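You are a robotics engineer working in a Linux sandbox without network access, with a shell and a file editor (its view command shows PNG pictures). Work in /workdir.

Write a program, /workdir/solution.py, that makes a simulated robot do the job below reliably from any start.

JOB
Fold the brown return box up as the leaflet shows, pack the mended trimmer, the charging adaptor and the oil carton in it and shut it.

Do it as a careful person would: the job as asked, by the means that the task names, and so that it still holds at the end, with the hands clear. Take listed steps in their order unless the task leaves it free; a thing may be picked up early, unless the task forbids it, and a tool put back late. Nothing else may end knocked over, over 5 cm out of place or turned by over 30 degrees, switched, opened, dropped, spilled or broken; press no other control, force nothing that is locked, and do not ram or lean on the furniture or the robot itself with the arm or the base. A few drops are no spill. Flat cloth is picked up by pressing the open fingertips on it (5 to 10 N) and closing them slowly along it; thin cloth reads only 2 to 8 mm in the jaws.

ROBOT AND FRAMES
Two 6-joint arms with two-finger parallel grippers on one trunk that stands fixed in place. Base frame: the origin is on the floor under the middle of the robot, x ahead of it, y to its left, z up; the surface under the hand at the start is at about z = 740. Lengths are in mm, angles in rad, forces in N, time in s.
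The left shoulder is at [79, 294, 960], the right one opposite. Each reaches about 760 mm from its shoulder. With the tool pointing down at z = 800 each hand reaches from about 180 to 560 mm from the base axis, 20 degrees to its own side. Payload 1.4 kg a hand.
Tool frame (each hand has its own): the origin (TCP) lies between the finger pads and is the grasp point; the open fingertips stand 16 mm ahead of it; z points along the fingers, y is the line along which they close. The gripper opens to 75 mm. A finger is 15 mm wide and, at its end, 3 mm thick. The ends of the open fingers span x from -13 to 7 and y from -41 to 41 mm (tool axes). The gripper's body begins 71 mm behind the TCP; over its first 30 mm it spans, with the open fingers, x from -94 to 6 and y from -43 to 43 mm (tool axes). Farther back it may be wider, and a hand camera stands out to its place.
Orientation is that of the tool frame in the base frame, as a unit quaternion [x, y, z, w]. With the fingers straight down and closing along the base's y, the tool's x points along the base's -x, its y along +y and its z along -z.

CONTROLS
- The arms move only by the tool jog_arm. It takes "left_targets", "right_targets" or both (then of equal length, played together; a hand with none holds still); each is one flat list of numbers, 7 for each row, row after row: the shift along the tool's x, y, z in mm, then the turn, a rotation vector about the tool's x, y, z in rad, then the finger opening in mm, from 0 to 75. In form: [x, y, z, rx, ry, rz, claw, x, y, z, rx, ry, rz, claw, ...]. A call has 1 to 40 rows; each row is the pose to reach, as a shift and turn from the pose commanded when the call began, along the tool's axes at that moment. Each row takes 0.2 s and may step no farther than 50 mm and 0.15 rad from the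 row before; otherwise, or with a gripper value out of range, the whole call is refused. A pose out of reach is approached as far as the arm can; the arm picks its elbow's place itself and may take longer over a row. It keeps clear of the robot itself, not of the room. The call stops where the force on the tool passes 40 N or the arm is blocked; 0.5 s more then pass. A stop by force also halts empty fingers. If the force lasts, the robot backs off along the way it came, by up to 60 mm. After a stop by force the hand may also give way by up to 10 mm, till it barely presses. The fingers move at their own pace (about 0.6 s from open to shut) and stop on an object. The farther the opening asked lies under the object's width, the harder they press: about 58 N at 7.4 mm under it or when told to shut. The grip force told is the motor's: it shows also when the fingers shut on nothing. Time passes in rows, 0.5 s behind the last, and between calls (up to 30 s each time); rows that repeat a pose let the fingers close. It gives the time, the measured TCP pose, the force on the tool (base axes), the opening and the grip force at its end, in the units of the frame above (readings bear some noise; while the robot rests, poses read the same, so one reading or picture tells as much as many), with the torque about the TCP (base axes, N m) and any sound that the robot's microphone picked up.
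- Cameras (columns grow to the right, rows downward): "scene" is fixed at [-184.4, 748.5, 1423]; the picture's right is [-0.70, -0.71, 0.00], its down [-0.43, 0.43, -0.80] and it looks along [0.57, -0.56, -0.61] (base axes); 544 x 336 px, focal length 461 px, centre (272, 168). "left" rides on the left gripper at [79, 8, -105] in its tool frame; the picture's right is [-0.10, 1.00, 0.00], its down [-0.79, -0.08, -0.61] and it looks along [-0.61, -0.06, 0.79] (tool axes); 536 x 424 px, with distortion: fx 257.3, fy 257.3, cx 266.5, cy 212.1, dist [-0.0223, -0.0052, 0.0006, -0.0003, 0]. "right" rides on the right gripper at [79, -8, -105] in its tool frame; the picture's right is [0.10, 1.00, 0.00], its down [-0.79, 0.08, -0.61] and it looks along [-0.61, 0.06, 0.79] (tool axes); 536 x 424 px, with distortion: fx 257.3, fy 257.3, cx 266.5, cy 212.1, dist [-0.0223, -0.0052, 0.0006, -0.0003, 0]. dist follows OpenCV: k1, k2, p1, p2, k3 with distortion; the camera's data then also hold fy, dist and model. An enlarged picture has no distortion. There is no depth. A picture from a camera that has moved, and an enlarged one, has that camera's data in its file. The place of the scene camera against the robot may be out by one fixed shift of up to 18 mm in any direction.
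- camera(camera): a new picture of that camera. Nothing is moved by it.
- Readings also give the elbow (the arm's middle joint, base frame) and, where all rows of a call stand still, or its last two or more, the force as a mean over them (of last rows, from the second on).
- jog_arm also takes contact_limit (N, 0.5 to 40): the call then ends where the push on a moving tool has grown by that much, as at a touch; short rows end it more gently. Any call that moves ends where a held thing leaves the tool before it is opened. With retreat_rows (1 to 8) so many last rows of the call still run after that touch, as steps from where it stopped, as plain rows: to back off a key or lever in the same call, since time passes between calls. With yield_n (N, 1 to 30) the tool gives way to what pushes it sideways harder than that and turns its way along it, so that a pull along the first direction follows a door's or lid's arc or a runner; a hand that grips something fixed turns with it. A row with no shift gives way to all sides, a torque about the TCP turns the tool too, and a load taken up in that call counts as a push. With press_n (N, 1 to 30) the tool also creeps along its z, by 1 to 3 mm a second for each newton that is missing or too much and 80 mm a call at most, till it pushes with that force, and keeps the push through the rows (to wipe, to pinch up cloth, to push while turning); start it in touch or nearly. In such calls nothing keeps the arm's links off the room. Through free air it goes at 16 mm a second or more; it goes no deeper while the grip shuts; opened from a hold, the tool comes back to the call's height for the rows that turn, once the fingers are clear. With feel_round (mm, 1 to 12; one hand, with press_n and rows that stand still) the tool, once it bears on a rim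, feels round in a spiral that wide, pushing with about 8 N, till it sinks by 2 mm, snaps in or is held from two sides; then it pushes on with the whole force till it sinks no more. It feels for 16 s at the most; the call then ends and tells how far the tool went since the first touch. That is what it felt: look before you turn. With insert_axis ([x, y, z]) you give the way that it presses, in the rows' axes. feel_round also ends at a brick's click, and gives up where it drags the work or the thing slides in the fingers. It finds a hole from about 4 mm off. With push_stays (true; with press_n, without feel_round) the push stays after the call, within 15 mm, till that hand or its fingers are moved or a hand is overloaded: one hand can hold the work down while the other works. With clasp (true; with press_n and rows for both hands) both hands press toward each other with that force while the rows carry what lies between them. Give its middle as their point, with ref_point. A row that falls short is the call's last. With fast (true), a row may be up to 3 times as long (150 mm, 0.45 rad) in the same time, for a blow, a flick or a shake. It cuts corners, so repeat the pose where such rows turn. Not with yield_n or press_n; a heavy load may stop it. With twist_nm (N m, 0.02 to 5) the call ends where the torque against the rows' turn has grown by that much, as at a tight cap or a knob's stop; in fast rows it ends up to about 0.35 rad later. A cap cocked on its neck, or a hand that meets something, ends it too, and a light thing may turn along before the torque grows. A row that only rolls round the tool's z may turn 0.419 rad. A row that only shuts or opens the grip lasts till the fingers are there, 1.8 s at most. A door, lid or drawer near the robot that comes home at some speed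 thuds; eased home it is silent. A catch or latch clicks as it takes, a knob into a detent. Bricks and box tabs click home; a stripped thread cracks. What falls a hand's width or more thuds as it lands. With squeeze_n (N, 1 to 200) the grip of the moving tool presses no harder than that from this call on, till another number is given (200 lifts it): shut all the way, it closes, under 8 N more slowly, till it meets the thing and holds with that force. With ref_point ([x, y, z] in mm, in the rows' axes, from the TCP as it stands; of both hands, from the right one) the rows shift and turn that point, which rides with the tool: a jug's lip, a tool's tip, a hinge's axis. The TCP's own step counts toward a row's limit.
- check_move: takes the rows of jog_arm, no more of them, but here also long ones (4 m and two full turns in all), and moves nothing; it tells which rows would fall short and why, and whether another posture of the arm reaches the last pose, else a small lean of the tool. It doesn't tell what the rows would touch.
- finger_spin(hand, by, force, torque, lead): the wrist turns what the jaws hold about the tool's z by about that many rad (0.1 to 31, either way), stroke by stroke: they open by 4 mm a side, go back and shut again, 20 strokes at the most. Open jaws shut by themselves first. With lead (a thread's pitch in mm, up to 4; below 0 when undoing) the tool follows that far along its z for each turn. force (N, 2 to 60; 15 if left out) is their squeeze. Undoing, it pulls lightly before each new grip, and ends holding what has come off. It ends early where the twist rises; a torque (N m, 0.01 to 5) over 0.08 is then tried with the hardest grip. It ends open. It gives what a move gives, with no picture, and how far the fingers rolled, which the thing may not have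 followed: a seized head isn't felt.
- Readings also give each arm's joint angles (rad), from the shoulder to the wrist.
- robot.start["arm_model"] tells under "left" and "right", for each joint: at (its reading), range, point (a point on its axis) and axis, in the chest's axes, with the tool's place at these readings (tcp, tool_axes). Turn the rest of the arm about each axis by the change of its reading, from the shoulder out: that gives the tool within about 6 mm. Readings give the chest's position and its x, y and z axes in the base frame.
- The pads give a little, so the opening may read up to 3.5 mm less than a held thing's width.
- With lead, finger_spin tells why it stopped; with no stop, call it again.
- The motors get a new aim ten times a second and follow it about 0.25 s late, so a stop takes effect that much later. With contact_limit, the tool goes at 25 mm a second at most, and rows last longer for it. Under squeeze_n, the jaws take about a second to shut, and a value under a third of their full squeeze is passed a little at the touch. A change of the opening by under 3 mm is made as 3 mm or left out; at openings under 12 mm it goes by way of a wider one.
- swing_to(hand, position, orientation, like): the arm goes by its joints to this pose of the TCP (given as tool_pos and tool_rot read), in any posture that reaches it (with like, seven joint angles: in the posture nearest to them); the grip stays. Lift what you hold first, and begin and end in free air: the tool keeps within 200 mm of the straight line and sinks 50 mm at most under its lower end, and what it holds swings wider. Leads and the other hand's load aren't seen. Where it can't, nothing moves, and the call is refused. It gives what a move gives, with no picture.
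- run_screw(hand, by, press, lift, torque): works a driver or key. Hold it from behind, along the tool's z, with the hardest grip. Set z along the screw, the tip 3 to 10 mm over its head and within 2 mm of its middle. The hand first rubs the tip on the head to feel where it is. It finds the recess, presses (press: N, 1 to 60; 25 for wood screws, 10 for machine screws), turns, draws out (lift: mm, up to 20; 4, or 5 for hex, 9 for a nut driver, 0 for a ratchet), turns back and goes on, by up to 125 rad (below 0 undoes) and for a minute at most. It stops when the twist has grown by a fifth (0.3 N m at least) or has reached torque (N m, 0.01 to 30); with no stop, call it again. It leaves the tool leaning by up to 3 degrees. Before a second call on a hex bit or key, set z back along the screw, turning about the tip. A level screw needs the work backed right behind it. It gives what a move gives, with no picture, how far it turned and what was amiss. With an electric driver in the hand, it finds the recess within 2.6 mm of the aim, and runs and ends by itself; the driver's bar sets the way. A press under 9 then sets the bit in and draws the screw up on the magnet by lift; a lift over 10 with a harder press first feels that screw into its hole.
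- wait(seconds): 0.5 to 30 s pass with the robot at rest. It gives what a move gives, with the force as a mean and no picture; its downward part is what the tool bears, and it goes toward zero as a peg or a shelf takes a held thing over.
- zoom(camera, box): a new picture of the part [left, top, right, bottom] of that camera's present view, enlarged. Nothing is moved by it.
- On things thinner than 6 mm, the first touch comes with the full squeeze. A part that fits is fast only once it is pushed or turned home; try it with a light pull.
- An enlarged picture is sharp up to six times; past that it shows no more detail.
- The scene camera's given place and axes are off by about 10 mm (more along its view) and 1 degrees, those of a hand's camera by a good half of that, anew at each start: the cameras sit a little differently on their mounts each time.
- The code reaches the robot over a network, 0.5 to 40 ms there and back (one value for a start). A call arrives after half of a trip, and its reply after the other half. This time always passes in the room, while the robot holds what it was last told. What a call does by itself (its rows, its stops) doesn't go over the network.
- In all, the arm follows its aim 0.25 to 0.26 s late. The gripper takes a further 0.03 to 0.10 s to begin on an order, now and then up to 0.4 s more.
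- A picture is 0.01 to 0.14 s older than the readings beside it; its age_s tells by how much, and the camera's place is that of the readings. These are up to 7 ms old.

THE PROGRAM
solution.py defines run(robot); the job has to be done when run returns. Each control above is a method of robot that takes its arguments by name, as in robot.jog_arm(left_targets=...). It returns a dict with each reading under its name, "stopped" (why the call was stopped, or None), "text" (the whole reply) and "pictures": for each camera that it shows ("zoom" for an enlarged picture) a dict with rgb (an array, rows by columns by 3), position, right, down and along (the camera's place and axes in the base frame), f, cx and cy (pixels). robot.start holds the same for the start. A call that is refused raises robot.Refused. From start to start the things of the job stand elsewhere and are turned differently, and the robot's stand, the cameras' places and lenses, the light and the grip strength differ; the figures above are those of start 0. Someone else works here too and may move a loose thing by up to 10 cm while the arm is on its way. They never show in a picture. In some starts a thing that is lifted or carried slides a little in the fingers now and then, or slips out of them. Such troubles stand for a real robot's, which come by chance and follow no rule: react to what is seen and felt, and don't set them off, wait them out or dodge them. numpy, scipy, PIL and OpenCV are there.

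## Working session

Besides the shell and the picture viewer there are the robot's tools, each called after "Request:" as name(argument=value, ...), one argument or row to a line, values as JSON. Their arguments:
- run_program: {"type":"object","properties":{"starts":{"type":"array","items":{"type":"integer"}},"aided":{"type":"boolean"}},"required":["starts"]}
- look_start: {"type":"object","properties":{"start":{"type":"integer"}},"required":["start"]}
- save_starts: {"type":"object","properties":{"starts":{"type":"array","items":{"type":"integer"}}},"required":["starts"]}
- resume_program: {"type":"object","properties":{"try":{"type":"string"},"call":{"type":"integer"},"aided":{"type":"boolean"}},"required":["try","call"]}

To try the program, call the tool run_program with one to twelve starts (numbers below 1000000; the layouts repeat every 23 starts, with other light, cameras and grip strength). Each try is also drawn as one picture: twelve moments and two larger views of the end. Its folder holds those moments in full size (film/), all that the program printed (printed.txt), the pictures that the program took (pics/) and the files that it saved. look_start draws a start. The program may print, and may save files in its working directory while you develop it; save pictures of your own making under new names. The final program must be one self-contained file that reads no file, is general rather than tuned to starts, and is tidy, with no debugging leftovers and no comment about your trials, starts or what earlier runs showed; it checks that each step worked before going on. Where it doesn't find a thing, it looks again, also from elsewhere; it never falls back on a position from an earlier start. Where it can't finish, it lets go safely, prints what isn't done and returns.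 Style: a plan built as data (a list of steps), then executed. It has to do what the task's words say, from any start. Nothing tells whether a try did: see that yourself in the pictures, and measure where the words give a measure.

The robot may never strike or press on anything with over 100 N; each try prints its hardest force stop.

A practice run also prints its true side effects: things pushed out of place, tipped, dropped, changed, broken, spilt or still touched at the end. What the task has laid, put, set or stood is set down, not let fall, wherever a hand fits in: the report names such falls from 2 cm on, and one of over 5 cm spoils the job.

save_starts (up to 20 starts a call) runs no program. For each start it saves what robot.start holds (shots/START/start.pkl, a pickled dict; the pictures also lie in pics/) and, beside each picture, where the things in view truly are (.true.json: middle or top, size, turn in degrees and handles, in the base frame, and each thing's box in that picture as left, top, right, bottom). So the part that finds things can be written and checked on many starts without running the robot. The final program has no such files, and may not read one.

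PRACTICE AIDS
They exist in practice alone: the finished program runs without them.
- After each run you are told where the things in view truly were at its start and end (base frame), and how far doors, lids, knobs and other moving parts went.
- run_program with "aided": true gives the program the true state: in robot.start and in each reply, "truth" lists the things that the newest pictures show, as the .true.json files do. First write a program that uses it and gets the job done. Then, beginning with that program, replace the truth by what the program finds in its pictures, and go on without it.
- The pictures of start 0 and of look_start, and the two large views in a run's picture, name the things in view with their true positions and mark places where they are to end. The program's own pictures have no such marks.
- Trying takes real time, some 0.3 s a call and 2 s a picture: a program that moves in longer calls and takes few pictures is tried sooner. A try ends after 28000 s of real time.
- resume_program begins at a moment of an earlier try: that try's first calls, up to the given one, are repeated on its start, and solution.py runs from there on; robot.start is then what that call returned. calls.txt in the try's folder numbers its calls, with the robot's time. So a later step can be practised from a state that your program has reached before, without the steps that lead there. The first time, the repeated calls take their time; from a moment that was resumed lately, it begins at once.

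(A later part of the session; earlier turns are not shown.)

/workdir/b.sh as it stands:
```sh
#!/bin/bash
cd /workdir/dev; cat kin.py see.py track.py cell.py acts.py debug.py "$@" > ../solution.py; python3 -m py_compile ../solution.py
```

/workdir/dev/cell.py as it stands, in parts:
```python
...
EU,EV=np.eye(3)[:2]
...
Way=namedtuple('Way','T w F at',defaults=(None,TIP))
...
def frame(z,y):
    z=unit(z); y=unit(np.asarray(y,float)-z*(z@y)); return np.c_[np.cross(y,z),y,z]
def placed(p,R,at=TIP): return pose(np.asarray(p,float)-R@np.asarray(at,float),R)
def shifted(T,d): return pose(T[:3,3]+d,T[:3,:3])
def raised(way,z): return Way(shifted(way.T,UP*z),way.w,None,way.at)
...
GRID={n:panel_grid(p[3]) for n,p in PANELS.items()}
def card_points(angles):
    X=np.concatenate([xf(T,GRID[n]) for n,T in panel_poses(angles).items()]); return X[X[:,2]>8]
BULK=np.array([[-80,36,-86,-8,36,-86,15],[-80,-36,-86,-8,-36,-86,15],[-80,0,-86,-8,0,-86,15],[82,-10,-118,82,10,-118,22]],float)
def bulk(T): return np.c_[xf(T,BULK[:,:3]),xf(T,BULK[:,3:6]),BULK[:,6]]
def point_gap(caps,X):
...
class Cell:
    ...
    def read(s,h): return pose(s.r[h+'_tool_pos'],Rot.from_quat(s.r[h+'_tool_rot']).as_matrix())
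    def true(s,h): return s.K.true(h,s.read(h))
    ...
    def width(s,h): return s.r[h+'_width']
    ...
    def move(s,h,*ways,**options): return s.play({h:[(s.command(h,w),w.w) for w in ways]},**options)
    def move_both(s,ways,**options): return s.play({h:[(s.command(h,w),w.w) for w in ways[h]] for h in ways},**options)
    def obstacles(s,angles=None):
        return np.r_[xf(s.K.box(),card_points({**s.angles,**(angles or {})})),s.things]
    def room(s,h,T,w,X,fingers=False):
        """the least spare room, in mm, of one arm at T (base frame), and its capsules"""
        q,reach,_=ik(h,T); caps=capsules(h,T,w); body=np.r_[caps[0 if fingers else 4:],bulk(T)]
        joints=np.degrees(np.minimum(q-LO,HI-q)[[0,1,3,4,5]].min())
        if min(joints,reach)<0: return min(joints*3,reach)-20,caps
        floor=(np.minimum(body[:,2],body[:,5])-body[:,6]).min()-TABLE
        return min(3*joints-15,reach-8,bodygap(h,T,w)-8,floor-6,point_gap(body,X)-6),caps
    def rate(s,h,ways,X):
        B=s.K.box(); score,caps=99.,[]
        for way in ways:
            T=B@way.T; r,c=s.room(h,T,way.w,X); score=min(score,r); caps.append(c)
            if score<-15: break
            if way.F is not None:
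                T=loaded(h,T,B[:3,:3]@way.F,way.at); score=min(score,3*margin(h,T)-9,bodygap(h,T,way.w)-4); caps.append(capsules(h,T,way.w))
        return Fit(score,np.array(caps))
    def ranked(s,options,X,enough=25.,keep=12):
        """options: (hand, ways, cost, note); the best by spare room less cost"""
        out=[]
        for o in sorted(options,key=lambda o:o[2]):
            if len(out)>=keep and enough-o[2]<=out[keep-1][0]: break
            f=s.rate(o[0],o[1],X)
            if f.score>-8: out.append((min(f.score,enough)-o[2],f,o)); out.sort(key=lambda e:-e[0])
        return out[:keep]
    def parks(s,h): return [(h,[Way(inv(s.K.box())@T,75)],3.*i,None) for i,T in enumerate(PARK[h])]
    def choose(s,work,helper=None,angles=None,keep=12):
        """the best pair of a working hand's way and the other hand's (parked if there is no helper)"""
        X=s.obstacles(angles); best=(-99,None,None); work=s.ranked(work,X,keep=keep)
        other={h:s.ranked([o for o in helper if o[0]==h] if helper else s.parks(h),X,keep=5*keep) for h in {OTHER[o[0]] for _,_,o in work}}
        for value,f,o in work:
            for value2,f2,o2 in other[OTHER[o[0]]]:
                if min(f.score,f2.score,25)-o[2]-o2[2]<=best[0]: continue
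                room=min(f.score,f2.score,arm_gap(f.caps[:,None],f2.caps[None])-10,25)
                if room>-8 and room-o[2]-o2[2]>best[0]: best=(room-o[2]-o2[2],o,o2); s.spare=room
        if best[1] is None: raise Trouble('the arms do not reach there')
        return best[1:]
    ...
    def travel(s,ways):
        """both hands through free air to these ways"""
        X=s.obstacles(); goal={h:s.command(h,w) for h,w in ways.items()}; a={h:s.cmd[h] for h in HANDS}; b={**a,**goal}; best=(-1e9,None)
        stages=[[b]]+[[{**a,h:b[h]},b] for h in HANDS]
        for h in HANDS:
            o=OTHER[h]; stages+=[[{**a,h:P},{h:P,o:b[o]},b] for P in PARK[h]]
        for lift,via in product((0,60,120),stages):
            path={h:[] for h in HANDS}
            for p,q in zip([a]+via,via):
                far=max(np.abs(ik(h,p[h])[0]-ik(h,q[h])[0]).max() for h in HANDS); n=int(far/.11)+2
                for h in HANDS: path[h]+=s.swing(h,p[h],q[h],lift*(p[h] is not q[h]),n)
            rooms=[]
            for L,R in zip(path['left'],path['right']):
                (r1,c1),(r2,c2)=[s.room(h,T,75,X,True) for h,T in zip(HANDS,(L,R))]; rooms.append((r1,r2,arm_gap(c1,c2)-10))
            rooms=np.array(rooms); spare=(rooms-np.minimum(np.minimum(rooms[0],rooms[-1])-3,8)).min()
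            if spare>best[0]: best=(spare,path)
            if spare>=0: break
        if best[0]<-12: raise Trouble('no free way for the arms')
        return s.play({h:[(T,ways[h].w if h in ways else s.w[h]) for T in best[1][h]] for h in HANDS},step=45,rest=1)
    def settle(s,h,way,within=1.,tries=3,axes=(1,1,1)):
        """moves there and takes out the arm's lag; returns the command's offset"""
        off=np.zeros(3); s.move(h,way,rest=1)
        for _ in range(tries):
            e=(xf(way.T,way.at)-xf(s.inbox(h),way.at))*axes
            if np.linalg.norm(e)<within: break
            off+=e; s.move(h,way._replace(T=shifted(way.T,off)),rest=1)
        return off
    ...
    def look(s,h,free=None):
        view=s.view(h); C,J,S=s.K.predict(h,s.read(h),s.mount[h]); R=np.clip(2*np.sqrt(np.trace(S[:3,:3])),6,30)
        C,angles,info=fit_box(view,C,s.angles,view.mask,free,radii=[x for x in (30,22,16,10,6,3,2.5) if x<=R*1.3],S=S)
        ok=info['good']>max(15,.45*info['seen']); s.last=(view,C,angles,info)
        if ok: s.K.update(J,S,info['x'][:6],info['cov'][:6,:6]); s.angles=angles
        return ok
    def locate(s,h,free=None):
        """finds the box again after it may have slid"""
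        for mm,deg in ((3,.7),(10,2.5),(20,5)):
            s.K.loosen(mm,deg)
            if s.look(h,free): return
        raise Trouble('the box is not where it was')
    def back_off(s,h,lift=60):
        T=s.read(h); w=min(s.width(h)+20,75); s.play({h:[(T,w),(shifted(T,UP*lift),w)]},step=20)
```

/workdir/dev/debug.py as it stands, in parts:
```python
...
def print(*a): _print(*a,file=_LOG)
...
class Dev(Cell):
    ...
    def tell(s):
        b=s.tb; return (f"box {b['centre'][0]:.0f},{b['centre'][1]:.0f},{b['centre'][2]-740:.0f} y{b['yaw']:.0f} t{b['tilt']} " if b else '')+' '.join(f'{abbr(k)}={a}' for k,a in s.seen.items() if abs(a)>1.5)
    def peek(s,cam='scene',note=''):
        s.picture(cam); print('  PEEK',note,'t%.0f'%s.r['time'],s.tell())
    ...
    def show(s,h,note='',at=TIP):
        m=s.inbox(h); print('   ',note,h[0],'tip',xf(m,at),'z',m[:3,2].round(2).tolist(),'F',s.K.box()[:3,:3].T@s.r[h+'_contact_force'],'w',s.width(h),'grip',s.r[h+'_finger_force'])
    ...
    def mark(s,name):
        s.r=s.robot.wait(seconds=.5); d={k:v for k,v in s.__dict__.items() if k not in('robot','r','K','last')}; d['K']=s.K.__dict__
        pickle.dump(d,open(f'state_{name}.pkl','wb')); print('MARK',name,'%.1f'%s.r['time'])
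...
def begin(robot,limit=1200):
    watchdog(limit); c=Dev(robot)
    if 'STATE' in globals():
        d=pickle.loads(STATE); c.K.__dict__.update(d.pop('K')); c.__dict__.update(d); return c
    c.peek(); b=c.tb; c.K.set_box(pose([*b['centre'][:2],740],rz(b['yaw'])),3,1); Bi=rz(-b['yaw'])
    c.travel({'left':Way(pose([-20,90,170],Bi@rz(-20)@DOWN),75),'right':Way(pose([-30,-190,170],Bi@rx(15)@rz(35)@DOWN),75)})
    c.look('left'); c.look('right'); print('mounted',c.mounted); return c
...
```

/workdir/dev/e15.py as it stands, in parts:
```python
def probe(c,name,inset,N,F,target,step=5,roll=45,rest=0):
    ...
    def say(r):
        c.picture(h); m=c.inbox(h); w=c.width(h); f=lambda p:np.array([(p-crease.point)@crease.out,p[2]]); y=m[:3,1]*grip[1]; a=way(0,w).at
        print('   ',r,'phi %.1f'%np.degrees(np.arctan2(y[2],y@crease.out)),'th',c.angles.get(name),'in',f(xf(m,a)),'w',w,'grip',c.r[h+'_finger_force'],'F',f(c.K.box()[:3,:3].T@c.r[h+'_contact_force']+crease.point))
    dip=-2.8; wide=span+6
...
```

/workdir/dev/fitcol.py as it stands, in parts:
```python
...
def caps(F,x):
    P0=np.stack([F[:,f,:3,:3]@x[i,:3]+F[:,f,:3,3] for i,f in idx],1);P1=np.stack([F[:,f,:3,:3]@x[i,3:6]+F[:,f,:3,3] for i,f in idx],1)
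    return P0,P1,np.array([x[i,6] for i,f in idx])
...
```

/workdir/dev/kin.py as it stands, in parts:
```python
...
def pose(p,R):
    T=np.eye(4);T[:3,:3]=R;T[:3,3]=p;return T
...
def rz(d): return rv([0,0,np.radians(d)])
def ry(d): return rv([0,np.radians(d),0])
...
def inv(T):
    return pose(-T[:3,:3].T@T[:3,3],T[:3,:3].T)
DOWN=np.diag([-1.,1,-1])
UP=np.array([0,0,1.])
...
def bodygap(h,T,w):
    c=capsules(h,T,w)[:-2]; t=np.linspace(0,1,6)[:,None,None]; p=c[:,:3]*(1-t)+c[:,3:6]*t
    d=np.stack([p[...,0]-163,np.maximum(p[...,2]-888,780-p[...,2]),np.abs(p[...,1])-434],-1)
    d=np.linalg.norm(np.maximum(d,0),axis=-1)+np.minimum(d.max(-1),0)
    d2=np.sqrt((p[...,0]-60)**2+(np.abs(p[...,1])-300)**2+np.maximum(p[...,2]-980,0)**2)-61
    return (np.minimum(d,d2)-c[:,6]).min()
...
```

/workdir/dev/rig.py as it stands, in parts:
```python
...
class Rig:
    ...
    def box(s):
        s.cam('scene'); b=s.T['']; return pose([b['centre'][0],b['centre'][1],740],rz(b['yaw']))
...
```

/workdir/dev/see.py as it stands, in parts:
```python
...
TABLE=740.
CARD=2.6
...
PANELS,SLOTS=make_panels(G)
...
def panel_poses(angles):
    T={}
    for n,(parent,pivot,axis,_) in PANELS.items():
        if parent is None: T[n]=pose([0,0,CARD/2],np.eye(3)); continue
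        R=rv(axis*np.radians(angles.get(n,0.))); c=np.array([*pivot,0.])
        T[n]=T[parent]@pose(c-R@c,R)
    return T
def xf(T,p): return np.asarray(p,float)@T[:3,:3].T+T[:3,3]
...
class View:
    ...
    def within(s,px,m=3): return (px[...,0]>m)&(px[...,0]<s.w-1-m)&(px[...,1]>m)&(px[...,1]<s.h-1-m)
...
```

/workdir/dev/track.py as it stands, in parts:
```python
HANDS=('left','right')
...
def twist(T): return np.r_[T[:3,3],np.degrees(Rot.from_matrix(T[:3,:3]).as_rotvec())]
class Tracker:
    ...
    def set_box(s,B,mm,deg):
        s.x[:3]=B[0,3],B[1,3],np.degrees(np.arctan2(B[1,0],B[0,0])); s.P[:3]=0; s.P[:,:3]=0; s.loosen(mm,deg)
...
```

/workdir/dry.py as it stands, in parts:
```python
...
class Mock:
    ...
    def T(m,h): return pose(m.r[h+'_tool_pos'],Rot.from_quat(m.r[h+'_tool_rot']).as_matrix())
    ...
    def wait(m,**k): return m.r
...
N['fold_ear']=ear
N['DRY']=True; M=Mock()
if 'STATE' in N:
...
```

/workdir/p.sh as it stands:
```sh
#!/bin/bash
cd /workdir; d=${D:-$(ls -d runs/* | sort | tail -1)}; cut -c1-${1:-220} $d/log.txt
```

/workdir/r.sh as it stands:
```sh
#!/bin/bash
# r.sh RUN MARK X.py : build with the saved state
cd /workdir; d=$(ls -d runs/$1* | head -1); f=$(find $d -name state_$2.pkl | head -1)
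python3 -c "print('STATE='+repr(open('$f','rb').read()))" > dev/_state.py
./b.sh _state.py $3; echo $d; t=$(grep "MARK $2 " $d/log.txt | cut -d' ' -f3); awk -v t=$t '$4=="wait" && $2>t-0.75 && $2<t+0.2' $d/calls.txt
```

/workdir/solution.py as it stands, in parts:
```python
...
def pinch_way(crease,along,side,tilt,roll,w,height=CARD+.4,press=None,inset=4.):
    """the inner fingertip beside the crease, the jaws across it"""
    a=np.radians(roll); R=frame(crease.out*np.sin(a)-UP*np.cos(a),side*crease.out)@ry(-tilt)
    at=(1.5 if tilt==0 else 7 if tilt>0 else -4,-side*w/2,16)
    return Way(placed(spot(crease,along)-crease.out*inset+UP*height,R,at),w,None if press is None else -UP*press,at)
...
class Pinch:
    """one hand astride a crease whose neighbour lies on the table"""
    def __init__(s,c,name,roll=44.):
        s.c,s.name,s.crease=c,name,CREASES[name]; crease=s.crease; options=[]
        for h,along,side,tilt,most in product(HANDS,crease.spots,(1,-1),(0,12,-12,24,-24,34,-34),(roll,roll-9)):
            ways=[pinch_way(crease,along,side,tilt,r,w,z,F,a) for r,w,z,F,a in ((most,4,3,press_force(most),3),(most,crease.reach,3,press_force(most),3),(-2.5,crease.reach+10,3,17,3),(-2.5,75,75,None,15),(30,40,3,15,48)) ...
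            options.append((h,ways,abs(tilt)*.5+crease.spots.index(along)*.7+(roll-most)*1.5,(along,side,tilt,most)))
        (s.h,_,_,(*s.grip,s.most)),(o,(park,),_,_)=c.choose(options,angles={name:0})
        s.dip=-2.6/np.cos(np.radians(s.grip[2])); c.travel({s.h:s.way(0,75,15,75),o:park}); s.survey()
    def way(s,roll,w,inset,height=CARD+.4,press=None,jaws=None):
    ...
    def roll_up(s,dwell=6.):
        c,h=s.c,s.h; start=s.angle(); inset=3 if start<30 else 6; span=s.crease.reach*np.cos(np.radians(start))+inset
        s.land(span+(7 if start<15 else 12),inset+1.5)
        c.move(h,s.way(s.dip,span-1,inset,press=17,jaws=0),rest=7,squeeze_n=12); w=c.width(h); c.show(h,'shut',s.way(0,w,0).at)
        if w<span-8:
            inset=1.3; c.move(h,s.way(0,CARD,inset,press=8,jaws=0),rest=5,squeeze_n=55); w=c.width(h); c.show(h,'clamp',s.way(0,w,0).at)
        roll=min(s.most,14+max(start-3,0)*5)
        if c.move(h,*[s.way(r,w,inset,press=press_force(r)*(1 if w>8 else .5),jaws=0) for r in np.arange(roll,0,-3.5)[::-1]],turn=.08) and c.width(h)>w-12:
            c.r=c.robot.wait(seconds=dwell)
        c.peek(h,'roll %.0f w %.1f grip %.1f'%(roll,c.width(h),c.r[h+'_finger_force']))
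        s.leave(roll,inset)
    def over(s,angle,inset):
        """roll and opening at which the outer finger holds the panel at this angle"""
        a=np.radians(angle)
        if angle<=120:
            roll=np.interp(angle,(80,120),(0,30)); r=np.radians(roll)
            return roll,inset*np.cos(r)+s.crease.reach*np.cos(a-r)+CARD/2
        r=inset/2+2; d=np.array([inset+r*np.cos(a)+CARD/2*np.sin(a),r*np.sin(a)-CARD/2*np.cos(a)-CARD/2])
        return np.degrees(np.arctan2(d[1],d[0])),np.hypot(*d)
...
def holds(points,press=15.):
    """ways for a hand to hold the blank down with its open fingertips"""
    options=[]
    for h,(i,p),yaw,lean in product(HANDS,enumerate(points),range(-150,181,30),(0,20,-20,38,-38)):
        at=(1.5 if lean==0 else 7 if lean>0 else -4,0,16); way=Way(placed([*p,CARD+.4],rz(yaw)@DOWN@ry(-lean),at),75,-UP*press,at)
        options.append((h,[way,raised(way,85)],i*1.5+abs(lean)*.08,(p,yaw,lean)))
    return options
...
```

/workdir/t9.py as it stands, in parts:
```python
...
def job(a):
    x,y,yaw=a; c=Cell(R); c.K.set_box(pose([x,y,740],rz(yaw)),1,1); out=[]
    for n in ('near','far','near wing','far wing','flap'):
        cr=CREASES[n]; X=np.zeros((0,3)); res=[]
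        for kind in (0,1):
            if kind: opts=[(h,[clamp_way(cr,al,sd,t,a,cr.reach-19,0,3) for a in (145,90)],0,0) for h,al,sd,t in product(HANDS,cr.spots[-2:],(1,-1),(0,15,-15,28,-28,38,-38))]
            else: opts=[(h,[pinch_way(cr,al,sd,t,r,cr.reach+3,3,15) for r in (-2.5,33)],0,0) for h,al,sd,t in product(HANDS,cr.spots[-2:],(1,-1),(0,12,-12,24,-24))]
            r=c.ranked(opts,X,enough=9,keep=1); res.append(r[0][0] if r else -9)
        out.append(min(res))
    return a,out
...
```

```bash
cd /workdir; ./p.sh 150
```

```text
  PEEK  t0 box 415,76,1 y-4 t0 
mounted {'left', 'right'}
  plan left (60, -1, 0, 44.0) | None spare 2 0.8s
  SET far 0.0 box 415,76,1 y-4 t0 
    shut l tip [97.  61.1 -1.5] z [-0.05, 0.01, -1.0] F [ 3.3 -0.3 15.5] w 55.7 grip 13.1
  PEEK roll 14 w 55.0 grip 8.8 t24 box 416,76,1 y-4 t0 far=18.1
  SET far 4.8 box 414,76,1 y-4 t0 far=4.8
    shut l tip [97.3 62.  -2.5] z [-0.05, 0.01, -1.0] F [-0.1 -0.2 14.2] w 54.1 grip 9.2
  PEEK roll 23 w 37.3 grip 0.0 t40 box 415,76,1 y-4 t0 far=5.9
  SET far 5.9 box 413,76,1 y-4 t0 far=5.9
    shut l tip [96.4 62.5 -2. ] z [-0.05, 0.01, -1.0] F [ 0.7 -1.1 15.3] w 55.3 grip 8.8
  PEEK roll 28 w 37.1 grip 0.1 t56 box 411,77,1 y-4 t0 far=5.9
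  SET far 6.1 box 402,78,1 y-4 t0 far=6.1
    shut l tip [96.6 62.1 -1.7] z [-0.05, 0.01, -1.0] F [ 0.3 -0.3 14.5] w 55.4 grip 8.4
  PEEK roll 30 w 46.4 grip 10.7 t78 box 401,79,1 y-4 t0 far=31.9
  SET far 13.5 box 398,79,1 y-4 t0 far=13.5
    shut l tip [98.1 61.9 -1.2] z [-0.04, 0.01, -1.0] F [ 1.9 -0.6 15.5] w 53.2 grip 9.3
  PEEK roll 44 w 45.5 grip 8.5 t99 box 397,79,1 y-4 t0 far=59.9
  SET far 31.9 box 394,80,1 y-4 t0 far=31.9
    shut l tip [97.9 61.8 -1.5] z [-0.05, 0.01, -1.0] F [ 3.2 -0.8 16.6] w 37.9 grip 4.6
    clamp l tip [99.8 61.7  1. ] z [-0.01, -0.0, -1.0] F [ 1.6 -1.3  7.5] w 2.2 grip 54.2
  PEEK roll 44 w 2.9 grip 54.3 t122 box 388,82,1 y-4 t0 far=126.2
  SET far 73.3 box 391,79,1 y-4 t0 far=73.3
    over 52 29 35 l tip [48.8 60.8  1.5] z [0.48, -0.0, -0.88] F [ 2.8 -1.2  8.8] w 35.3 grip 0.4
  PEEK  t138 box 391,80,1 y-4 t0 far=131.8
  SET far 78.2 box 389,80,1 y-4 t0 far=78.2
    over 52 26 32 l tip [52.1 63.2  1.5] z [0.46, 0.02, -0.89] F [ 1.5 -0.9  9.4] w 32.8 grip 3.5
  PEEK  t164 box 390,80,1 y-4 t0 fbe=-2.9 far=135.9 ffe=-2.9
  SET far 80.9 box 388,80,1 y-3 t0 far=80.9
  STOP t192 stopped in row 24 (left hand): the arm was blocked (hand on something outside); the commanded pose is now the measured one []
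    over 52 24 30 l tip [71.2 58.1 12.4] z [0.5, 0.01, -0.87] F [ 1.5 -1.3  0.7] w 30.4 grip 0.2
  PEEK  t192 box 377,80,1 y-3 t0 far=102.6
  look l BAD 16 139 est [392.1  75.2  -2.5] | box 369,81,2 y-2 t0 far=81.0
  SET far 81.0 box 369,81,2 y-2 t0 far=81.0
MARK far 207.1
  plan left (60, -1, -12, 44.0) | None spare -4 1.3s
  SET near 0.4 box 369,81,2 y-2 t0 far=81.0
  STOP t216 None ["left hand out of reach, approached as far as the arm can: row 1 (row 1: the arm would meet the robot's body; short by 6.0 mm and 0.
  STOP t221 None ["left hand out of reach, approached as far as the arm can: row 3 (row 3: the arm would meet the robot's body; short by 6.0 mm and 0.
  STOP t222 None ["left hand out of reach, approached as far as the arm can: row 1 (row 1: the arm would meet the robot's body; short by 26.0 mm and 0
    shut l tip [-101.4   57.1    2.9] z [0.05, 0.19, -0.98] F [ 0.5 -2.8  2.1] w 52.1 grip 2.8
  PEEK roll 14 w 19.3 grip 0.1 t225 box 364,81,1 y-2 t0 far=80.7
  SET near 0.1 box 374,87,1 y-3 t0 far=80.7
  STOP t236 None ["left hand out of reach, approached as far as the arm can: row 1 (row 1: the arm would meet the robot's body; short by 9.0 mm and 0.
    shut l tip [-97.4  55.2   0. ] z [0.02, 0.21, -0.98] F [ 1.6 -1.7 20.1] w 54.1 grip 12.2
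  PEEK roll 14 w 53.5 grip 9.6 t245 box 376,85,1 y-3 t0 near=16.6 far=80.6
  STOP t246 stopped in row 4 (left hand): the arm was blocked (hand on something outside); the commanded pose is now the measured one []
  SET near 3.6 box 378,86,1 y-3 t0 near=3.6 far=80.6
  STOP t255 None ["left hand out of reach, approached as far as the arm can: row 4 (row 4: the arm would meet the robot's body; short by 4.0 mm and 0.
  STOP t256 None ["left hand out of reach, approached as far as the arm can: row 1 (row 1: the arm would meet the robot's body; short by 27.0 mm and 0
    shut l tip [-97.4  55.2   0.4] z [0.06, 0.16, -0.98] F [-0.9 -0.7 14.6] w 55.8 grip 9.1
  PEEK roll 17 w 54.5 grip 10.8 t265 box 378,86,1 y-3 t0 near=26.8 far=80.6
  SET near 10.3 box 378,87,1 y-3 t0 near=10.3 far=80.6
  STOP t269 None ["left hand out of reach, approached as far as the arm can: row 2 (row 2: the arm would meet the robot's body; short by 29.0 mm and 0
  STOP t274 None ["left hand out of reach, approached as far as the arm can: row 5 (row 5: the arm would meet the robot's body; short by 4.0 mm and 0.
  STOP t274 None ["left hand out of reach, approached as far as the arm can: row 1 (row 1: the arm would meet the robot's body; short by 26.0 mm and 0
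    shut l tip [-100.3   56.9    1.1] z [0.05, 0.2, -0.98] F [ 0.4 -1.3 14.2] w 53.0 grip 9.0
  STOP t276 None ["left hand out of reach, approached as far as the arm can: row 3 (row 3: the arm would meet the robot's body; short by 5.0 mm and 0.
  PEEK roll 44 w 52.1 grip 13.1 t276 box 376,86,1 y-3 t0 near=14.2 far=80.6
  STOP t280 None ["left hand out of reach, approached as far as the arm can: row 4 (row 4: the arm would meet the robot's body; short by 2.0 mm and 0.
  look l BAD 14 134 est [375.6  86.6  -2.8] | box 360,95,1 y-2 t0 near=12.3 far=80.5
  SET near 12.3 box 360,95,1 y-2 t0 near=12.3 far=80.5
  STOP t282 None ["left hand out of reach, approached as far as the arm can: row 1 (row 1: the arm would meet the robot's body; short by 15.0 mm and 0
  STOP t284 None ["left hand out of reach, approached as far as the arm can: row 1 (row 1: the arm would meet the robot's body; short by 4.0 mm and 0.
  STOP t285 None ["left hand out of reach, approached as far as the arm can: row 1 (row 1: the arm would meet the robot's body; short by 12.0 mm and 0
  STOP t286 None ["left hand out of reach, approached as far as the arm can: row 1 (row 1: the arm would meet the robot's body; short by 15.0 mm and 0
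  STOP t286 None ["left hand out of reach, approached as far as the arm can: row 1 (row 1: the arm would meet the robot's body; short by 6.0 mm and 0.
  STOP t287 None ["left hand out of reach, approached as far as the arm can: row 1 (row 1: the arm would meet the robot's body; short by 33.0 mm and 0
    shut l tip [-101.7   57.2    9.5] z [0.04, 0.21, -0.98] F [-0.7  2.5  1.1] w 49.2 grip 0.1
  PEEK roll 44 w 0.0 grip 7.5 t291 box 361,94,1 y-1 t0 near=6.9 far=80.4
  look l BAD 14 136 est [358.9  94.3  -1.3] | box 384,105,1 y-1 t0 near=8.1 far=80.4
  SET near 8.1 box 384,105,1 y-1 t0 near=8.1 far=80.4
    shut l tip [-106.3   55.7    1. ] z [0.03, 0.18, -0.98] F [-0.2 -1.  12.6] w 47.9 grip 10.2
  PEEK roll 40 w 46.4 grip 10.8 t314 box 383,105,1 y-1 t0 near=51.1 far=80.3
  SET near 26.1 box 384,105,1 y-1 t0 near=26.1 far=80.3
    shut l tip [-105.5   56.2    1.1] z [0.03, 0.19, -0.98] F [ 0.  -0.5 12.8] w 43.6 grip 11.3
  PEEK roll 44 w 32.5 grip 8.4 t336 box 382,105,1 y-1 t0 near=81.4 far=80.3
  SET near 45.7 box 389,105,1 y-1 t0 near=45.7 far=80.2
    over 33 30 22 l tip [-78.4  58.9   2.3] z [-0.52, 0.2, -0.83] F [-0.2 -0.9  9.8] w 21.4 grip 1.1
  PEEK  t352 box 386,105,1 y-1 t0 near=120.0 far=80.2
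  SET near 70.6 box 392,108,1 y-1 t0 near=70.6 far=80.1
  look l BAD 28 74 est [387.2 106.4  -0.8] | box 392,108,1 y-1 t0 near=70.6 far=80.1
    over 52 21 28 l tip [-62.8  56.5   1.8] z [-0.41, 0.18, -0.9] F [ 1.4 -2.2 11.6] w 29.2 grip 2.2
  PEEK  t378 box 390,107,1 y-1 t0 near=131.7 far=80.1
  SET near 78.1 box 396,110,1 y-1 t0 near=78.1 far=80.0
  look l BAD 23 70 est [390.8 109.   -0.7] | box 396,110,1 y-1 t0 near=78.1 far=80.0
    over 52 16 26 l tip [-65.6  57.5   1.9] z [-0.33, 0.18, -0.93] F [ 2.1 -1.  12. ] w 26.8 grip 2.7
  PEEK  t404 box 394,109,1 y-1 t0 near=134.3 far=80.0
  SET near 79.6 box 401,113,2 y-1 t0 near=79.6 far=79.9
MARK sides 419.0
  plan left (-1, 0, 0) | ((-50, -30), 150, 0) spare 25 0.9s
    ear l tip [89.9 62.  34.2] z [0.07, 0.02, -1.0] F [-0.6  2.6  0.8] w 28.6 grip 0.0
    want [74.5 55.1 27. ] 29.317698277702235
  PEEK  t446 box 401,112,1 y-1 t0 near=69.8 far=108.9
  SET far back ear box 400,112,1 y-1 t0 near=69.8 far=81.0
    ear l tip [135.8  55.3  33.8] z [0.01, -0.0, -1.0] F [ 0.7 -0.8  0.3] w 0.0 grip 0.0
    want [136.4  56.5  27. ] 0.0
  PEEK  t469 box 400,112,1 y-1 t0 far=81.0 near=69.8
  SET far back ear box 400,112,1 y-1 t0 near=69.8 far=81.0
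    ear l tip [107.  112.2  28.4] z [0.02, -0.0, -1.0] F [ 2.5 -0.2 -1.3] w 0.0 grip 22.3
    want [102.7 114.6  27. ] 1.0500137546654997
  PEEK  t496 box 400,112,1 y-1 t0 fbe=5.1 near=69.8 far=87.5
  SET far back ear box 400,112,1 y-1 t0 near=69.8 far=81.0
  plan left (1, 12, 0) | ((0, -60), -60, 0) spare 25 1.2s
    ear l tip [-92.6  59.2  23.2] z [-0.06, -0.18, -0.98] F [-1.5  1.1  2.6] w 31.6 grip 0.0
    want [-71.9  51.4  27. ] 31.886645532089048
  PEEK  t542 box 402,110,1 y-2 t0 near=106.6 far=80.9
  look l BAD 31 141 est [396.3 108.1  -0.8] | box 405,110,2 y-4 t0 near=79.6 far=80.8
  SET near back ear box 405,110,2 y-4 t0 near=79.6 far=80.8
    ear l tip [-137.9   46.6   28.6] z [-0.01, -0.2, -0.98] F [ 0.2 -0.9 -0.5] w 0.0 grip 28.9
    want [-136.1   47.8   27. ] 0.0
  PEEK  t564 box 406,109,1 y-4 t0 near=79.6 far=80.8
  SET near back ear box 406,109,2 y-4 t0 near=79.6 far=80.8
    ear l tip [-110.7  107.1   28.9] z [-0.01, -0.21, -0.98] F [-1.4 -2.1  0.3] w 0.0 grip 5.9
    want [-103.9  109.9   27. ] 0.0
  PEEK  t590 box 407,109,1 y-5 t0 nbe=4.3 near=83.3 far=80.7
  SET near back ear box 407,109,1 y-5 t0 near=79.6 far=80.7
  plan right (-1, -34, 0) | ((0, 60), 60, 0) spare 24 1.0s
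    ear r tip [ 95.4 -64.5  32.2] z [0.07, 0.53, -0.84] F [-0.3 -4.2  0.3] w 28.9 grip 0.0
    want [ 74.2 -51.8  27. ] 29.58400421554093
  PEEK  t628 box 407,109,2 y-5 t0 ffe=6.8 far=104.7 near=79.5
  SET far front ear box 403,108,1 y-6 t0 near=79.4 far=81.0
    ear r tip [136.7 -53.4  29.7] z [0.0, 0.56, -0.83] F [-2.4 -1.5 -0.4] w 0.0 grip 3.7
    want [137.5 -53.7  27. ] 0.0
  PEEK  t651 box 403,109,1 y-6 t0 far=81.0 near=79.4
  SET far front ear box 401,109,1 y-7 t0 far=81.0 near=79.4
    ear r tip [ 104.3 -114.1   23.6] z [-0.0, 0.56, -0.83] F [ 1.8 -1.2  0. ] w 0.8 grip 0.0
    want [ 101.6 -111.1   27. ] 2.2241638879932424
  PEEK  t678 box 401,109,1 y-7 t0 ffe=4.2 near=79.3 far=81.0
  SET far front ear box 401,109,1 y-7 t0 far=81.0 near=79.3
  plan right (1, -12, 0) | ((50, 60), -30, 0) spare 25 1.3s
    ear r tip [-95.5 -93.7  22.5] z [-0.07, 0.1, -0.99] F [-3.9 -4.   1.4] w 27.8 grip 0.0
    want [-74.8 -60.3  27. ] 29.041483595552165
  PEEK  t715 box 402,110,1 y-7 t0 nfe=4.7 far=73.0 near=106.8
  SET near front ear box 404,108,1 y-6 t0 far=73.0 near=79.6
    ear r tip [-137.8  -65.1   22.8] z [-0.01, 0.2, -0.98] F [ 2.   2.6 -0.8] w 0.0 grip 11.1
    want [-137.2  -63.3   27. ] 0.0
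  PEEK  t739 box 405,110,1 y-6 t0 near=79.6 far=73.0
  SET near front ear box 406,108,1 y-6 t0 far=73.0 near=79.6
    ear r tip [-106.3 -120.6   27.2] z [-0.01, 0.21, -0.98] F [-0.9 -0.9  0.6] w 0.0 grip 41.5
    want [-102.7 -119.9   27. ] 1.0785808048825913
  PEEK  t764 box 406,110,1 y-6 t0 nfe=5.6 far=73.0 near=86.6
  SET near front ear box 406,110,1 y-6 t0 near=79.6 far=73.0
MARK ears 780.6
```

```bash
cd /workdir; python3 - <<'E'
s=open('dev/cell.py').read()
s=s.replace("""def card_points(angles):
    X=np.concatenate([xf(T,GRID[n]) for n,T in panel_poses(angles).items()]); return X[X[:,2]>8]""","""def card_points(angles,skip=()):
    X=np.concatenate([xf(T,GRID[n]) for n,T in panel_poses(angles).items() if n not in skip]); return X[X[:,2]>8]""")
s=s.replace("""def bulk(T): return np.c_[xf(T,BULK[:,:3]),xf(T,BULK[:,3:6]),BULK[:,6]]""","""def bulk(T,w):
    B=np.r_[BULK,[[-4,k*(w/2+2),12,-55,k*(w/2+8),-46,3] for k in (1,-1)]]; return np.c_[xf(T,B[:,:3]),xf(T,B[:,3:6]),B[:,6]]""")
s=s.replace("""    def obstacles(s,angles=None):
        return np.r_[xf(s.K.box(),card_points({**s.angles,**(angles or {})})),s.things]""","""    def obstacles(s,skip=()): return np.r_[xf(s.K.box(),card_points(s.angles,skip)),s.things]""")
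s=s.replace("def room(s,h,T,w,X,fingers=False):","def room(s,h,T,w,X):").replace("body=np.r_[caps[0 if fingers else 4:],bulk(T)]","body=np.r_[bulk(T,w),caps]; high=np.r_[body[:4],caps[4:]]")
s=s.replace("floor=(np.minimum(body[:,2],body[:,5])-body[:,6]).min()-TABLE","floor=(np.minimum(high[:,2],high[:,5])-high[:,6]).min()-TABLE")
s=s.replace("s.room(h,T,75,X,True)","s.room(h,T,75,X)")
s=s.replace("def choose(s,work,helper=None,angles=None,keep=12):","def choose(s,work,helper=None,skip=(),keep=12):")
s=s.replace("X=s.obstacles(angles); best=(-99,None,None); work=s.ranked(work,X,keep=keep)","X=s.obstacles(); best=(-99,None,None); work=s.ranked(work,s.obstacles(skip),keep=keep)")
s=s.replace("bodygap(h,T,way.w)-4)","bodygap(h,T,way.w)-12)")
open('dev/cell.py','w').write(s)
E
cat > dev/acts.py <<'E'
SOFT,KEEP=10.5,.645
def peak_for(rest): return rest/KEEP+SOFT
Crease=namedtuple('Crease','name point out reach spots')
CREASES={c.name:c for c in (
    Crease('far',np.array([101.5,0,0]),EU,51.5,(0,30,-30,60,-60)),
    Crease('near',np.array([-101.5,0,0]),-EU,51.5,(0,30,-30,60,-60)),
    Crease('inner',np.array([0,-144.4,0]),-EV,48.8,(0,20,-20)),
    Crease('flap',np.array([0,301,0]),EV,42.3,(0,30,-30,60,-60)),
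    Crease('far wing',np.array([97.5,0,0]),EU,42.5,(225,205,250)),
    Crease('near wing',np.array([-97.5,0,0]),-EU,42.5,(225,205,250)))}
def family(name): return [n for n,p in PANELS.items() if name in (n,p[0])]
def spot(crease,along): return crease.point+np.abs(np.cross(UP,crease.out))*along
def pinch_way(crease,along,side,tilt,roll,w,height=CARD+.4,press=None,inset=4.):
    """the inner fingertip beside the crease, the jaws across it"""
    a=np.radians(roll); R=frame(crease.out*np.sin(a)-UP*np.cos(a),side*crease.out)@ry(-tilt)
    at=(1.5 if tilt==0 else 7 if tilt>0 else -4,-side*w/2,16)
    return Way(placed(spot(crease,along)-crease.out*inset+UP*height,R,at),w,None if press is None else -UP*press,at)
def press_force(roll): return min(17,6.8/np.sin(np.radians(max(roll,1))))
class Pinch:
    """one hand astride a crease whose neighbour lies on the table"""
    def __init__(s,c,name,roll=44.):
        s.c,s.name,s.crease=c,name,CREASES[name]; crease=s.crease; options=[]
        for h,along,side,tilt,most in product(HANDS,crease.spots,(1,-1),(0,12,-12,24,-24,34,-34),(roll,roll-9)):
            poses=[(most,4,3,press_force(most),0),(most,crease.reach,3,press_force(most),-4),(-2.5,crease.reach+8,3,17,-5),(-2.5,75,75,None,15),(30,40,3,13,48)]
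            options.append((h,[pinch_way(crease,along,side,tilt,*p) for p in poses[:4 if name=='inner' else 5]],abs(tilt)*.5+crease.spots.index(along)*.7+(roll-most)*1.2,(along,side,tilt,most)))
        (s.h,_,_,(*s.grip,s.most)),(o,(park,),_,_)=c.choose(options,skip=family(name))
        s.dip=-2.6/np.cos(np.radians(s.grip[2])); c.travel({s.h:s.way(0,75,15,75),o:park}); s.survey()
    def way(s,roll,w,inset,height=CARD+.4,press=None,jaws=None):
        way=pinch_way(s.crease,*s.grip,roll,w,height,press,inset); return way if jaws is None else way._replace(w=jaws)
    def angle(s): return s.c.angles.get(s.name,0.)+(s.c.angles.get('top',0.) if s.name=='inner' else 0)
    def survey(s): s.c.locate(s.h); print('  SET',s.name,s.angle(),s.c.tell())
    def land(s,w,inset):
        c,h=s.c,s.h; c.move(h,s.way(s.dip,w,inset,65),s.way(s.dip,w,inset,14),rest=1); c.look(h)
        off=c.settle(h,s.way(s.dip,w,inset,11),axes=(1,1,0))
        c.move(h,*[v._replace(T=shifted(v.T,off)) for v in (s.way(s.dip,w,inset),s.way(s.dip,w,inset,press=17))],step=8,rest=1)
    def leave(s,roll,inset):
        c,h=s.c,s.h; w=c.width(h); wide=min(w+25,75)
        if c.r['stopped']: c.back_off(h)
        else: c.move(h,s.way(roll,w,inset,press=8,jaws=w+4),s.way(roll*.6,wide,inset,press=6),s.way(0,75,max(inset,15),8),step=14,turn=.1)
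        c.move(h,s.way(0,75,15,75),rest=1); s.survey()
    def roll_up(s,dwell=4.,most=90):
        c,h=s.c,s.h; start=s.angle(); inset=np.interp(start,(15,35),(-5,2)); span=s.crease.reach*np.cos(np.radians(start))+inset
        s.land(span+(8 if start<15 else 12),inset+1.5)
        c.move(h,s.way(s.dip,span-1,inset,press=17,jaws=0),rest=7,squeeze_n=12); w=c.width(h); c.show(h,'shut',s.way(0,w,0).at)
        if w<span-8 and start>25:
            inset=1.3; c.move(h,s.way(0,CARD,inset,press=8,jaws=0),rest=5,squeeze_n=55); w=c.width(h); c.show(h,'clamp',s.way(0,w,0).at)
        roll=min(s.most,most); out=max(-inset,0)
        ways=[s.way(r,w,inset+out*(1-np.cos(np.radians(r))),CARD+.4+out*np.sin(np.radians(r)),press_force(r)*(1 if w>8 else .5),0) for r in np.arange(roll,0,-2.5)[::-1]]
        if c.move(h,*ways,turn=.08) and c.width(h)>w-15: c.r=c.robot.wait(seconds=dwell)
        c.peek(h,'roll %.0f w %.1f grip %.1f'%(roll,c.width(h),c.r[h+'_finger_force']))
        s.leave(roll,max(inset,0))
    def over(s,angle,inset):
        """roll and opening at which the outer finger holds the panel at this angle"""
        a=np.radians(angle)
        if angle<=120:
            roll=np.interp(angle,(80,120),(0,30)); r=np.radians(roll)
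            return roll,inset*np.cos(r)+s.crease.reach*np.cos(a-r)+CARD/2
        r=inset/2+2; d=np.array([inset+r*np.cos(a)+CARD/2*np.sin(a),r*np.sin(a)-CARD/2*np.cos(a)-CARD/2])
        return np.degrees(np.arctan2(d[1],d[0])),np.hypot(*d)
    def press_over(s,peak,dwell=5.):
        c,h=s.c,s.h; start=s.angle(); inset=min(s.crease.reach+2,69-s.crease.reach*np.cos(np.radians(start))); s.land(75,inset); ways=[]
        for a in np.arange(peak,start+3,-8)[::-1]:
            roll,w=s.over(a,inset); ways.append(s.way(roll,min(w,75),inset,press=min(15,.9*press_force(roll))))
        if c.move(h,*ways,step=7,turn=.06,rest=2,squeeze_n=25): c.r=c.robot.wait(seconds=dwell)
        c.show(h,'over %.0f %.0f %.0f %.0f'%(peak,inset,roll,w),ways[-1].at); c.peek(h)
        s.leave(roll,inset)
def fold_up(c,name,wanted,most=145):
    p=Pinch(c,name)
    for _ in range(7):
        if p.angle()>=55: break
        p.roll_up()
    peak=peak_for(wanted)+7
    for _ in range(3):
        if p.angle()>=wanted-4: return
        p.press_over(min(peak,most)); peak+=max(wanted-p.angle(),0)/KEEP*.7
def holds(points,press=15.):
    """ways for a hand to hold the blank down with its open fingertips"""
    options=[]
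    for h,(i,p),yaw,lean in product(HANDS,enumerate(points),range(-150,181,30),(0,20,-20,36,-36)):
        at=(1.5 if lean==0 else 7 if lean>0 else -4,0,16); way=Way(placed([*p,CARD+.4],rz(yaw)@DOWN@ry(-lean),at),75,-UP*min(press,press_force(abs(lean))),at)
        options.append((h,[way,raised(way,85)],i*1.5+abs(lean)*.15,(p,yaw,lean)))
    return options
def hold_down(c,h,way): c.move(h,raised(way,8),step=30); c.move(h,raised(way,0),way,step=8,rest=1)
def let_up(c,h,way): c.move(h,raised(way,0),step=15); c.move(h,raised(way,85))
def slide(c,x,y,yaw,within=(10,3)):
    """draws the blank over the table with two fingertips"""
    goal=pose([x,y,TABLE],rz(yaw))
    for _ in range(4):
        D=inv(c.K.box())@goal; d=twist(D); far=np.hypot(*d[:2])
        if far<within[0] and abs(d[5])<within[1]: return
        options=[(h,[w,up,Way(D@w.T,75,w.F,w.at),Way(D@up.T,75,None,w.at)],cost,note) for h,(w,up),cost,note in holds([(0,20),(0,-20),(-30,0),(0,60)],9)]
        (h,(way,up,end,end_up),_,_),(o,(park,),_,_)=c.choose(options)
        c.travel({h:up,o:park}); c.locate(h); hold_down(c,h,way); D=inv(c.K.box())@goal; start=c.true(h)
        drag=(xf(D@way.T,way.at)-xf(way.T,way.at))/max(far,25)*4
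        c.move(h,Way(D@way.T,75,way.F+drag,way.at),step=10,turn=.04,rest=2); c.show(h,'slid')
        c.K.set_box(level(c.true(h)@inv(start)@c.K.box()),3+far*.05,1.5); let_up(c,h,way); c.locate(h); print('  SLID',c.K.x[:3],c.tell())
def level(B): return pose([*B[:2,3],TABLE],rz(np.degrees(np.arctan2(B[1,0]-B[0,1],B[0,0]+B[1,1]))))
def ear_way(ear,side,tilt,lean,angle,w,depth=22.):
    """the jaws on the faces of an ear, from above"""
    wall=PANELS[ear][0]; su,sv=np.sign(np.mean(PANELS[ear][3],0)); T=panel_poses({wall:lean,ear:angle})[ear]
    return Way(T@placed([su*(151-depth),sv*117,0],frame(-su*EU,side*UP)@ry(tilt)),w)
def fold_ear(c,ear,wanted=86):
    wall=PANELS[ear][0]; su,sv=np.sign(np.mean(PANELS[ear][3],0)); peak=peak_for(wanted)+3
    for _ in range(3):
        start,lean,options=c.angles.get(ear,0.),c.angles[wall],[]
        if start>wanted-7: return
        for h,side,tilt,short in product(HANDS,(1,-1),(0,12,-12,24,-24),(0,40) if start<40 else (0,)):
            ways=[ear_way(ear,side,tilt,lean+3,a,30) for a in np.linspace(start,peak-short,4)]
            options.append((h,ways+[raised(ways[0],55),raised(ways[2],55)],abs(tilt)*.3+short*.5,(side,tilt,peak-short)))
        spots=[(u,v) for v in ((-115,-165,-30) if sv>0 else (30,115,190,-165)) for u in (0,-su*50)]
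        (h,ways,_,(*grip,top)),(o,(hold,above),_,_)=c.choose(options,holds(spots,10),skip=(ear,wall))
        c.travel({h:ways[-2],o:above}); hold_down(c,o,hold); c.locate(h)
        first=ear_way(ear,*grip,lean,start,30); off=c.settle(h,raised(first,30),2,2)
        c.move(h,first._replace(T=shifted(first.T,off)),step=15); c.move(h,first._replace(w=0),rest=5,squeeze_n=40); c.show(h,'ear')
        c.move(h,*[ear_way(ear,*grip,lean+4,a,0) for a in np.arange(top,start,-7.5)[::-1]],rest=20); c.show(h,'ear'); c.peek(h); rest=KEEP*(top-SOFT)
        c.move(h,*[ear_way(ear,*grip,lean+2,a,0) for a in np.linspace(top,rest,9)]); last=ear_way(ear,*grip,lean,rest,22)
        c.move(h,last,rest=2); c.move(h,raised(last,55),step=20); let_up(c,o,hold); c.locate(h); print('  SET',ear,c.tell())
        if top==peak: peak+=(wanted-c.angles[ear])/KEEP*.8
def hem_way(grip,outer,inner,roll=None,push=0.,press=0.):
    """the fingertips' places (v, z) on either side of the front wall's fold"""
    u,side,tilt=grip; d=np.subtract(inner,outer); w=np.hypot(*d); a=np.arctan2(d[1],d[0]) if roll is None else np.radians(roll)
    R=frame(EV*np.sin(a)-UP*np.cos(a),side*EV)@ry(-tilt); at=(1.5 if tilt==0 else 7 if tilt>0 else -4,-side*w/2,16)
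    return Way(placed([u,*outer],R,at),w,EV*push-UP*press,at)
def hem_stroke(grip,roll=38):
    ways=[hem_way(grip,p,p,roll,F) for p,F in (((-207,40),0),((-207,9),0),((-180,9),.5),((-160,12),1))]
    for a in np.radians(np.arange(20,86,13)):
        p=(-86.7-68*np.cos(a),1.3+66*np.sin(a)); ways.append(hem_way(grip,p,p,roll,2.5*np.sin(a)))
    for outer,inner,push in (((-90,52),(-70,68),3),((-89,38),(-52,66),4),((-88,34),(-48,52),4),((-88,30),(-51,38),3),((-88,25),(-60,27),2),((-88,22),(-70,22),1),((-88,22),(-78,22),0)):
        ways.append(hem_way(grip,outer,inner,None,push))
    return ways
def roll_front(c):
    p=Pinch(c,'inner',30)
    for _ in range(5):
        if p.angle()>=18: break
        p.roll_up()
    c.mark('lifted'); hem(c)
def hem(c):
    options=[]
    for h,u,side,tilt in product(HANDS,(0,15,-15),(1,-1),(0,12,-12,24,-24)):
        ways=hem_stroke((u,side,tilt)); options.append((h,[ways[i] for i in (0,1,6,10,12,-1)],abs(tilt)*.4+abs(u)*.1,(u,side,tilt)))
    (h,_,_,grip),(o,(hold,above),_,_)=c.choose(options,holds([(0,25),(0,45),(-30,35),(30,35),(0,60)]),skip=('front','top','inner','near front ear','far front ear'))
    ways=hem_stroke(grip); c.travel({h:raised(ways[0],30),o:above}); hold_down(c,o,hold); c.locate(h); c.move(h,ways[0])
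    for way in ways[1:]:
        c.move(h,way,step=8,turn=.08,squeeze_n=30); c.show(h,'want %s'%xf(way.T,way.at),way.at); c.peek(h)
    c.move(h,ways[-1]._replace(w=0),rest=8,squeeze_n=55); c.show(h,'pinch',ways[-1].at); c.peek(h)
    c.move(h,ways[-1]._replace(w=30),rest=2); c.move(h,raised(ways[-1]._replace(w=30),70)); let_up(c,o,hold); c.peek(h); c.peek()
E
cat > dev/e16.py <<'E'
def run(robot):
    c=begin(robot)
    for ear in ('far back ear','near back ear','far front ear','near front ear'): fold_ear(c,ear)
    c.mark('ears'); roll_front(c); c.mark('front')
E
python3 - <<'E'
s=open('/workdir/dry.py').read()
a=s.index('_ear=N['); b=s.index("N['DRY']")
s=s[:a]+'''_let_up=N['let_up']
def let_up_(c,h,way):
    f=sys._getframe().f_back
    if f.f_code.co_name=='fold_ear': c.angles[f.f_locals['ear']]=f.f_locals['rest']
    _let_up(c,h,way)
N['let_up']=let_up_
'''+s[b:]
open('/workdir/dry.py','w').write(s)
E
./r.sh 033 sides e16.py; timeout 300 python3 dry.py 13 | grep -v '^    '
```

```text
runs/033_start13
272 419.0 s wait
  plan left (-1, -12, 146.83333333333334) | ((0, -115), -60, 0) spare 23 0.7s
  SET far back ear box 415,76,1 y-4 t0 
  plan left (-1, 0, 146.83333333333334) | ((0, -165), -30, 0) spare 25 1.4s
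  SET near back ear box 415,76,1 y-4 t0 
  plan right (1, -24, 106.83333333333334) | ((0, 115), 90, 0) spare -8 0.9s
!!! fold_ear first=ear_way(ear,*grip,lean,start,30); off=c.settle(h,raised(first,30 | gap,body,margin [99. 99.  1.]
  SET far front ear box 415,76,1 y-4 t0 
  plan left (1, -24, 146.83333333333334) | ((np.float64(-50.0), -165), -60, -36) spare -7 0.6s
!!! hold_down def hold_down(c,h,way): c.move(h,raised(way,8),step=30); c.move(h,rais | gap,body,margin [ 2. 99. 37.]
!!! hold_down def hold_down(c,h,way): c.move(h,raised(way,8),step=30); c.move(h,rais | gap,body,margin [ 6. 99. 37.]
!!! fold_ear c.move(h,*[ear_way(ear,*grip,lean+4,a,0) for a in np.arange(top,start, | gap,body,margin [-2. 99. 39.]
  SET far front ear box 415,76,1 y-4 t0 
  plan left (1, 0, 146.83333333333334) | ((np.float64(50.0), -165), -60, -36) spare 12 0.6s
  SET near front ear box 415,76,1 y-4 t0 
MARK ears 0.0
  plan left (-20, -1, 12, 30) | None spare 5 0.4s
  SET inner -0.0 box 415,76,1 y-4 t0 
  SET inner 33.0 box 415,76,1 y-4 t0 
MARK lifted 0.0
  plan right (0, 1, 0) | ((0, 25), -60, 36) spare 13 1.0s
MARK front 0.0
dry ok 93
```

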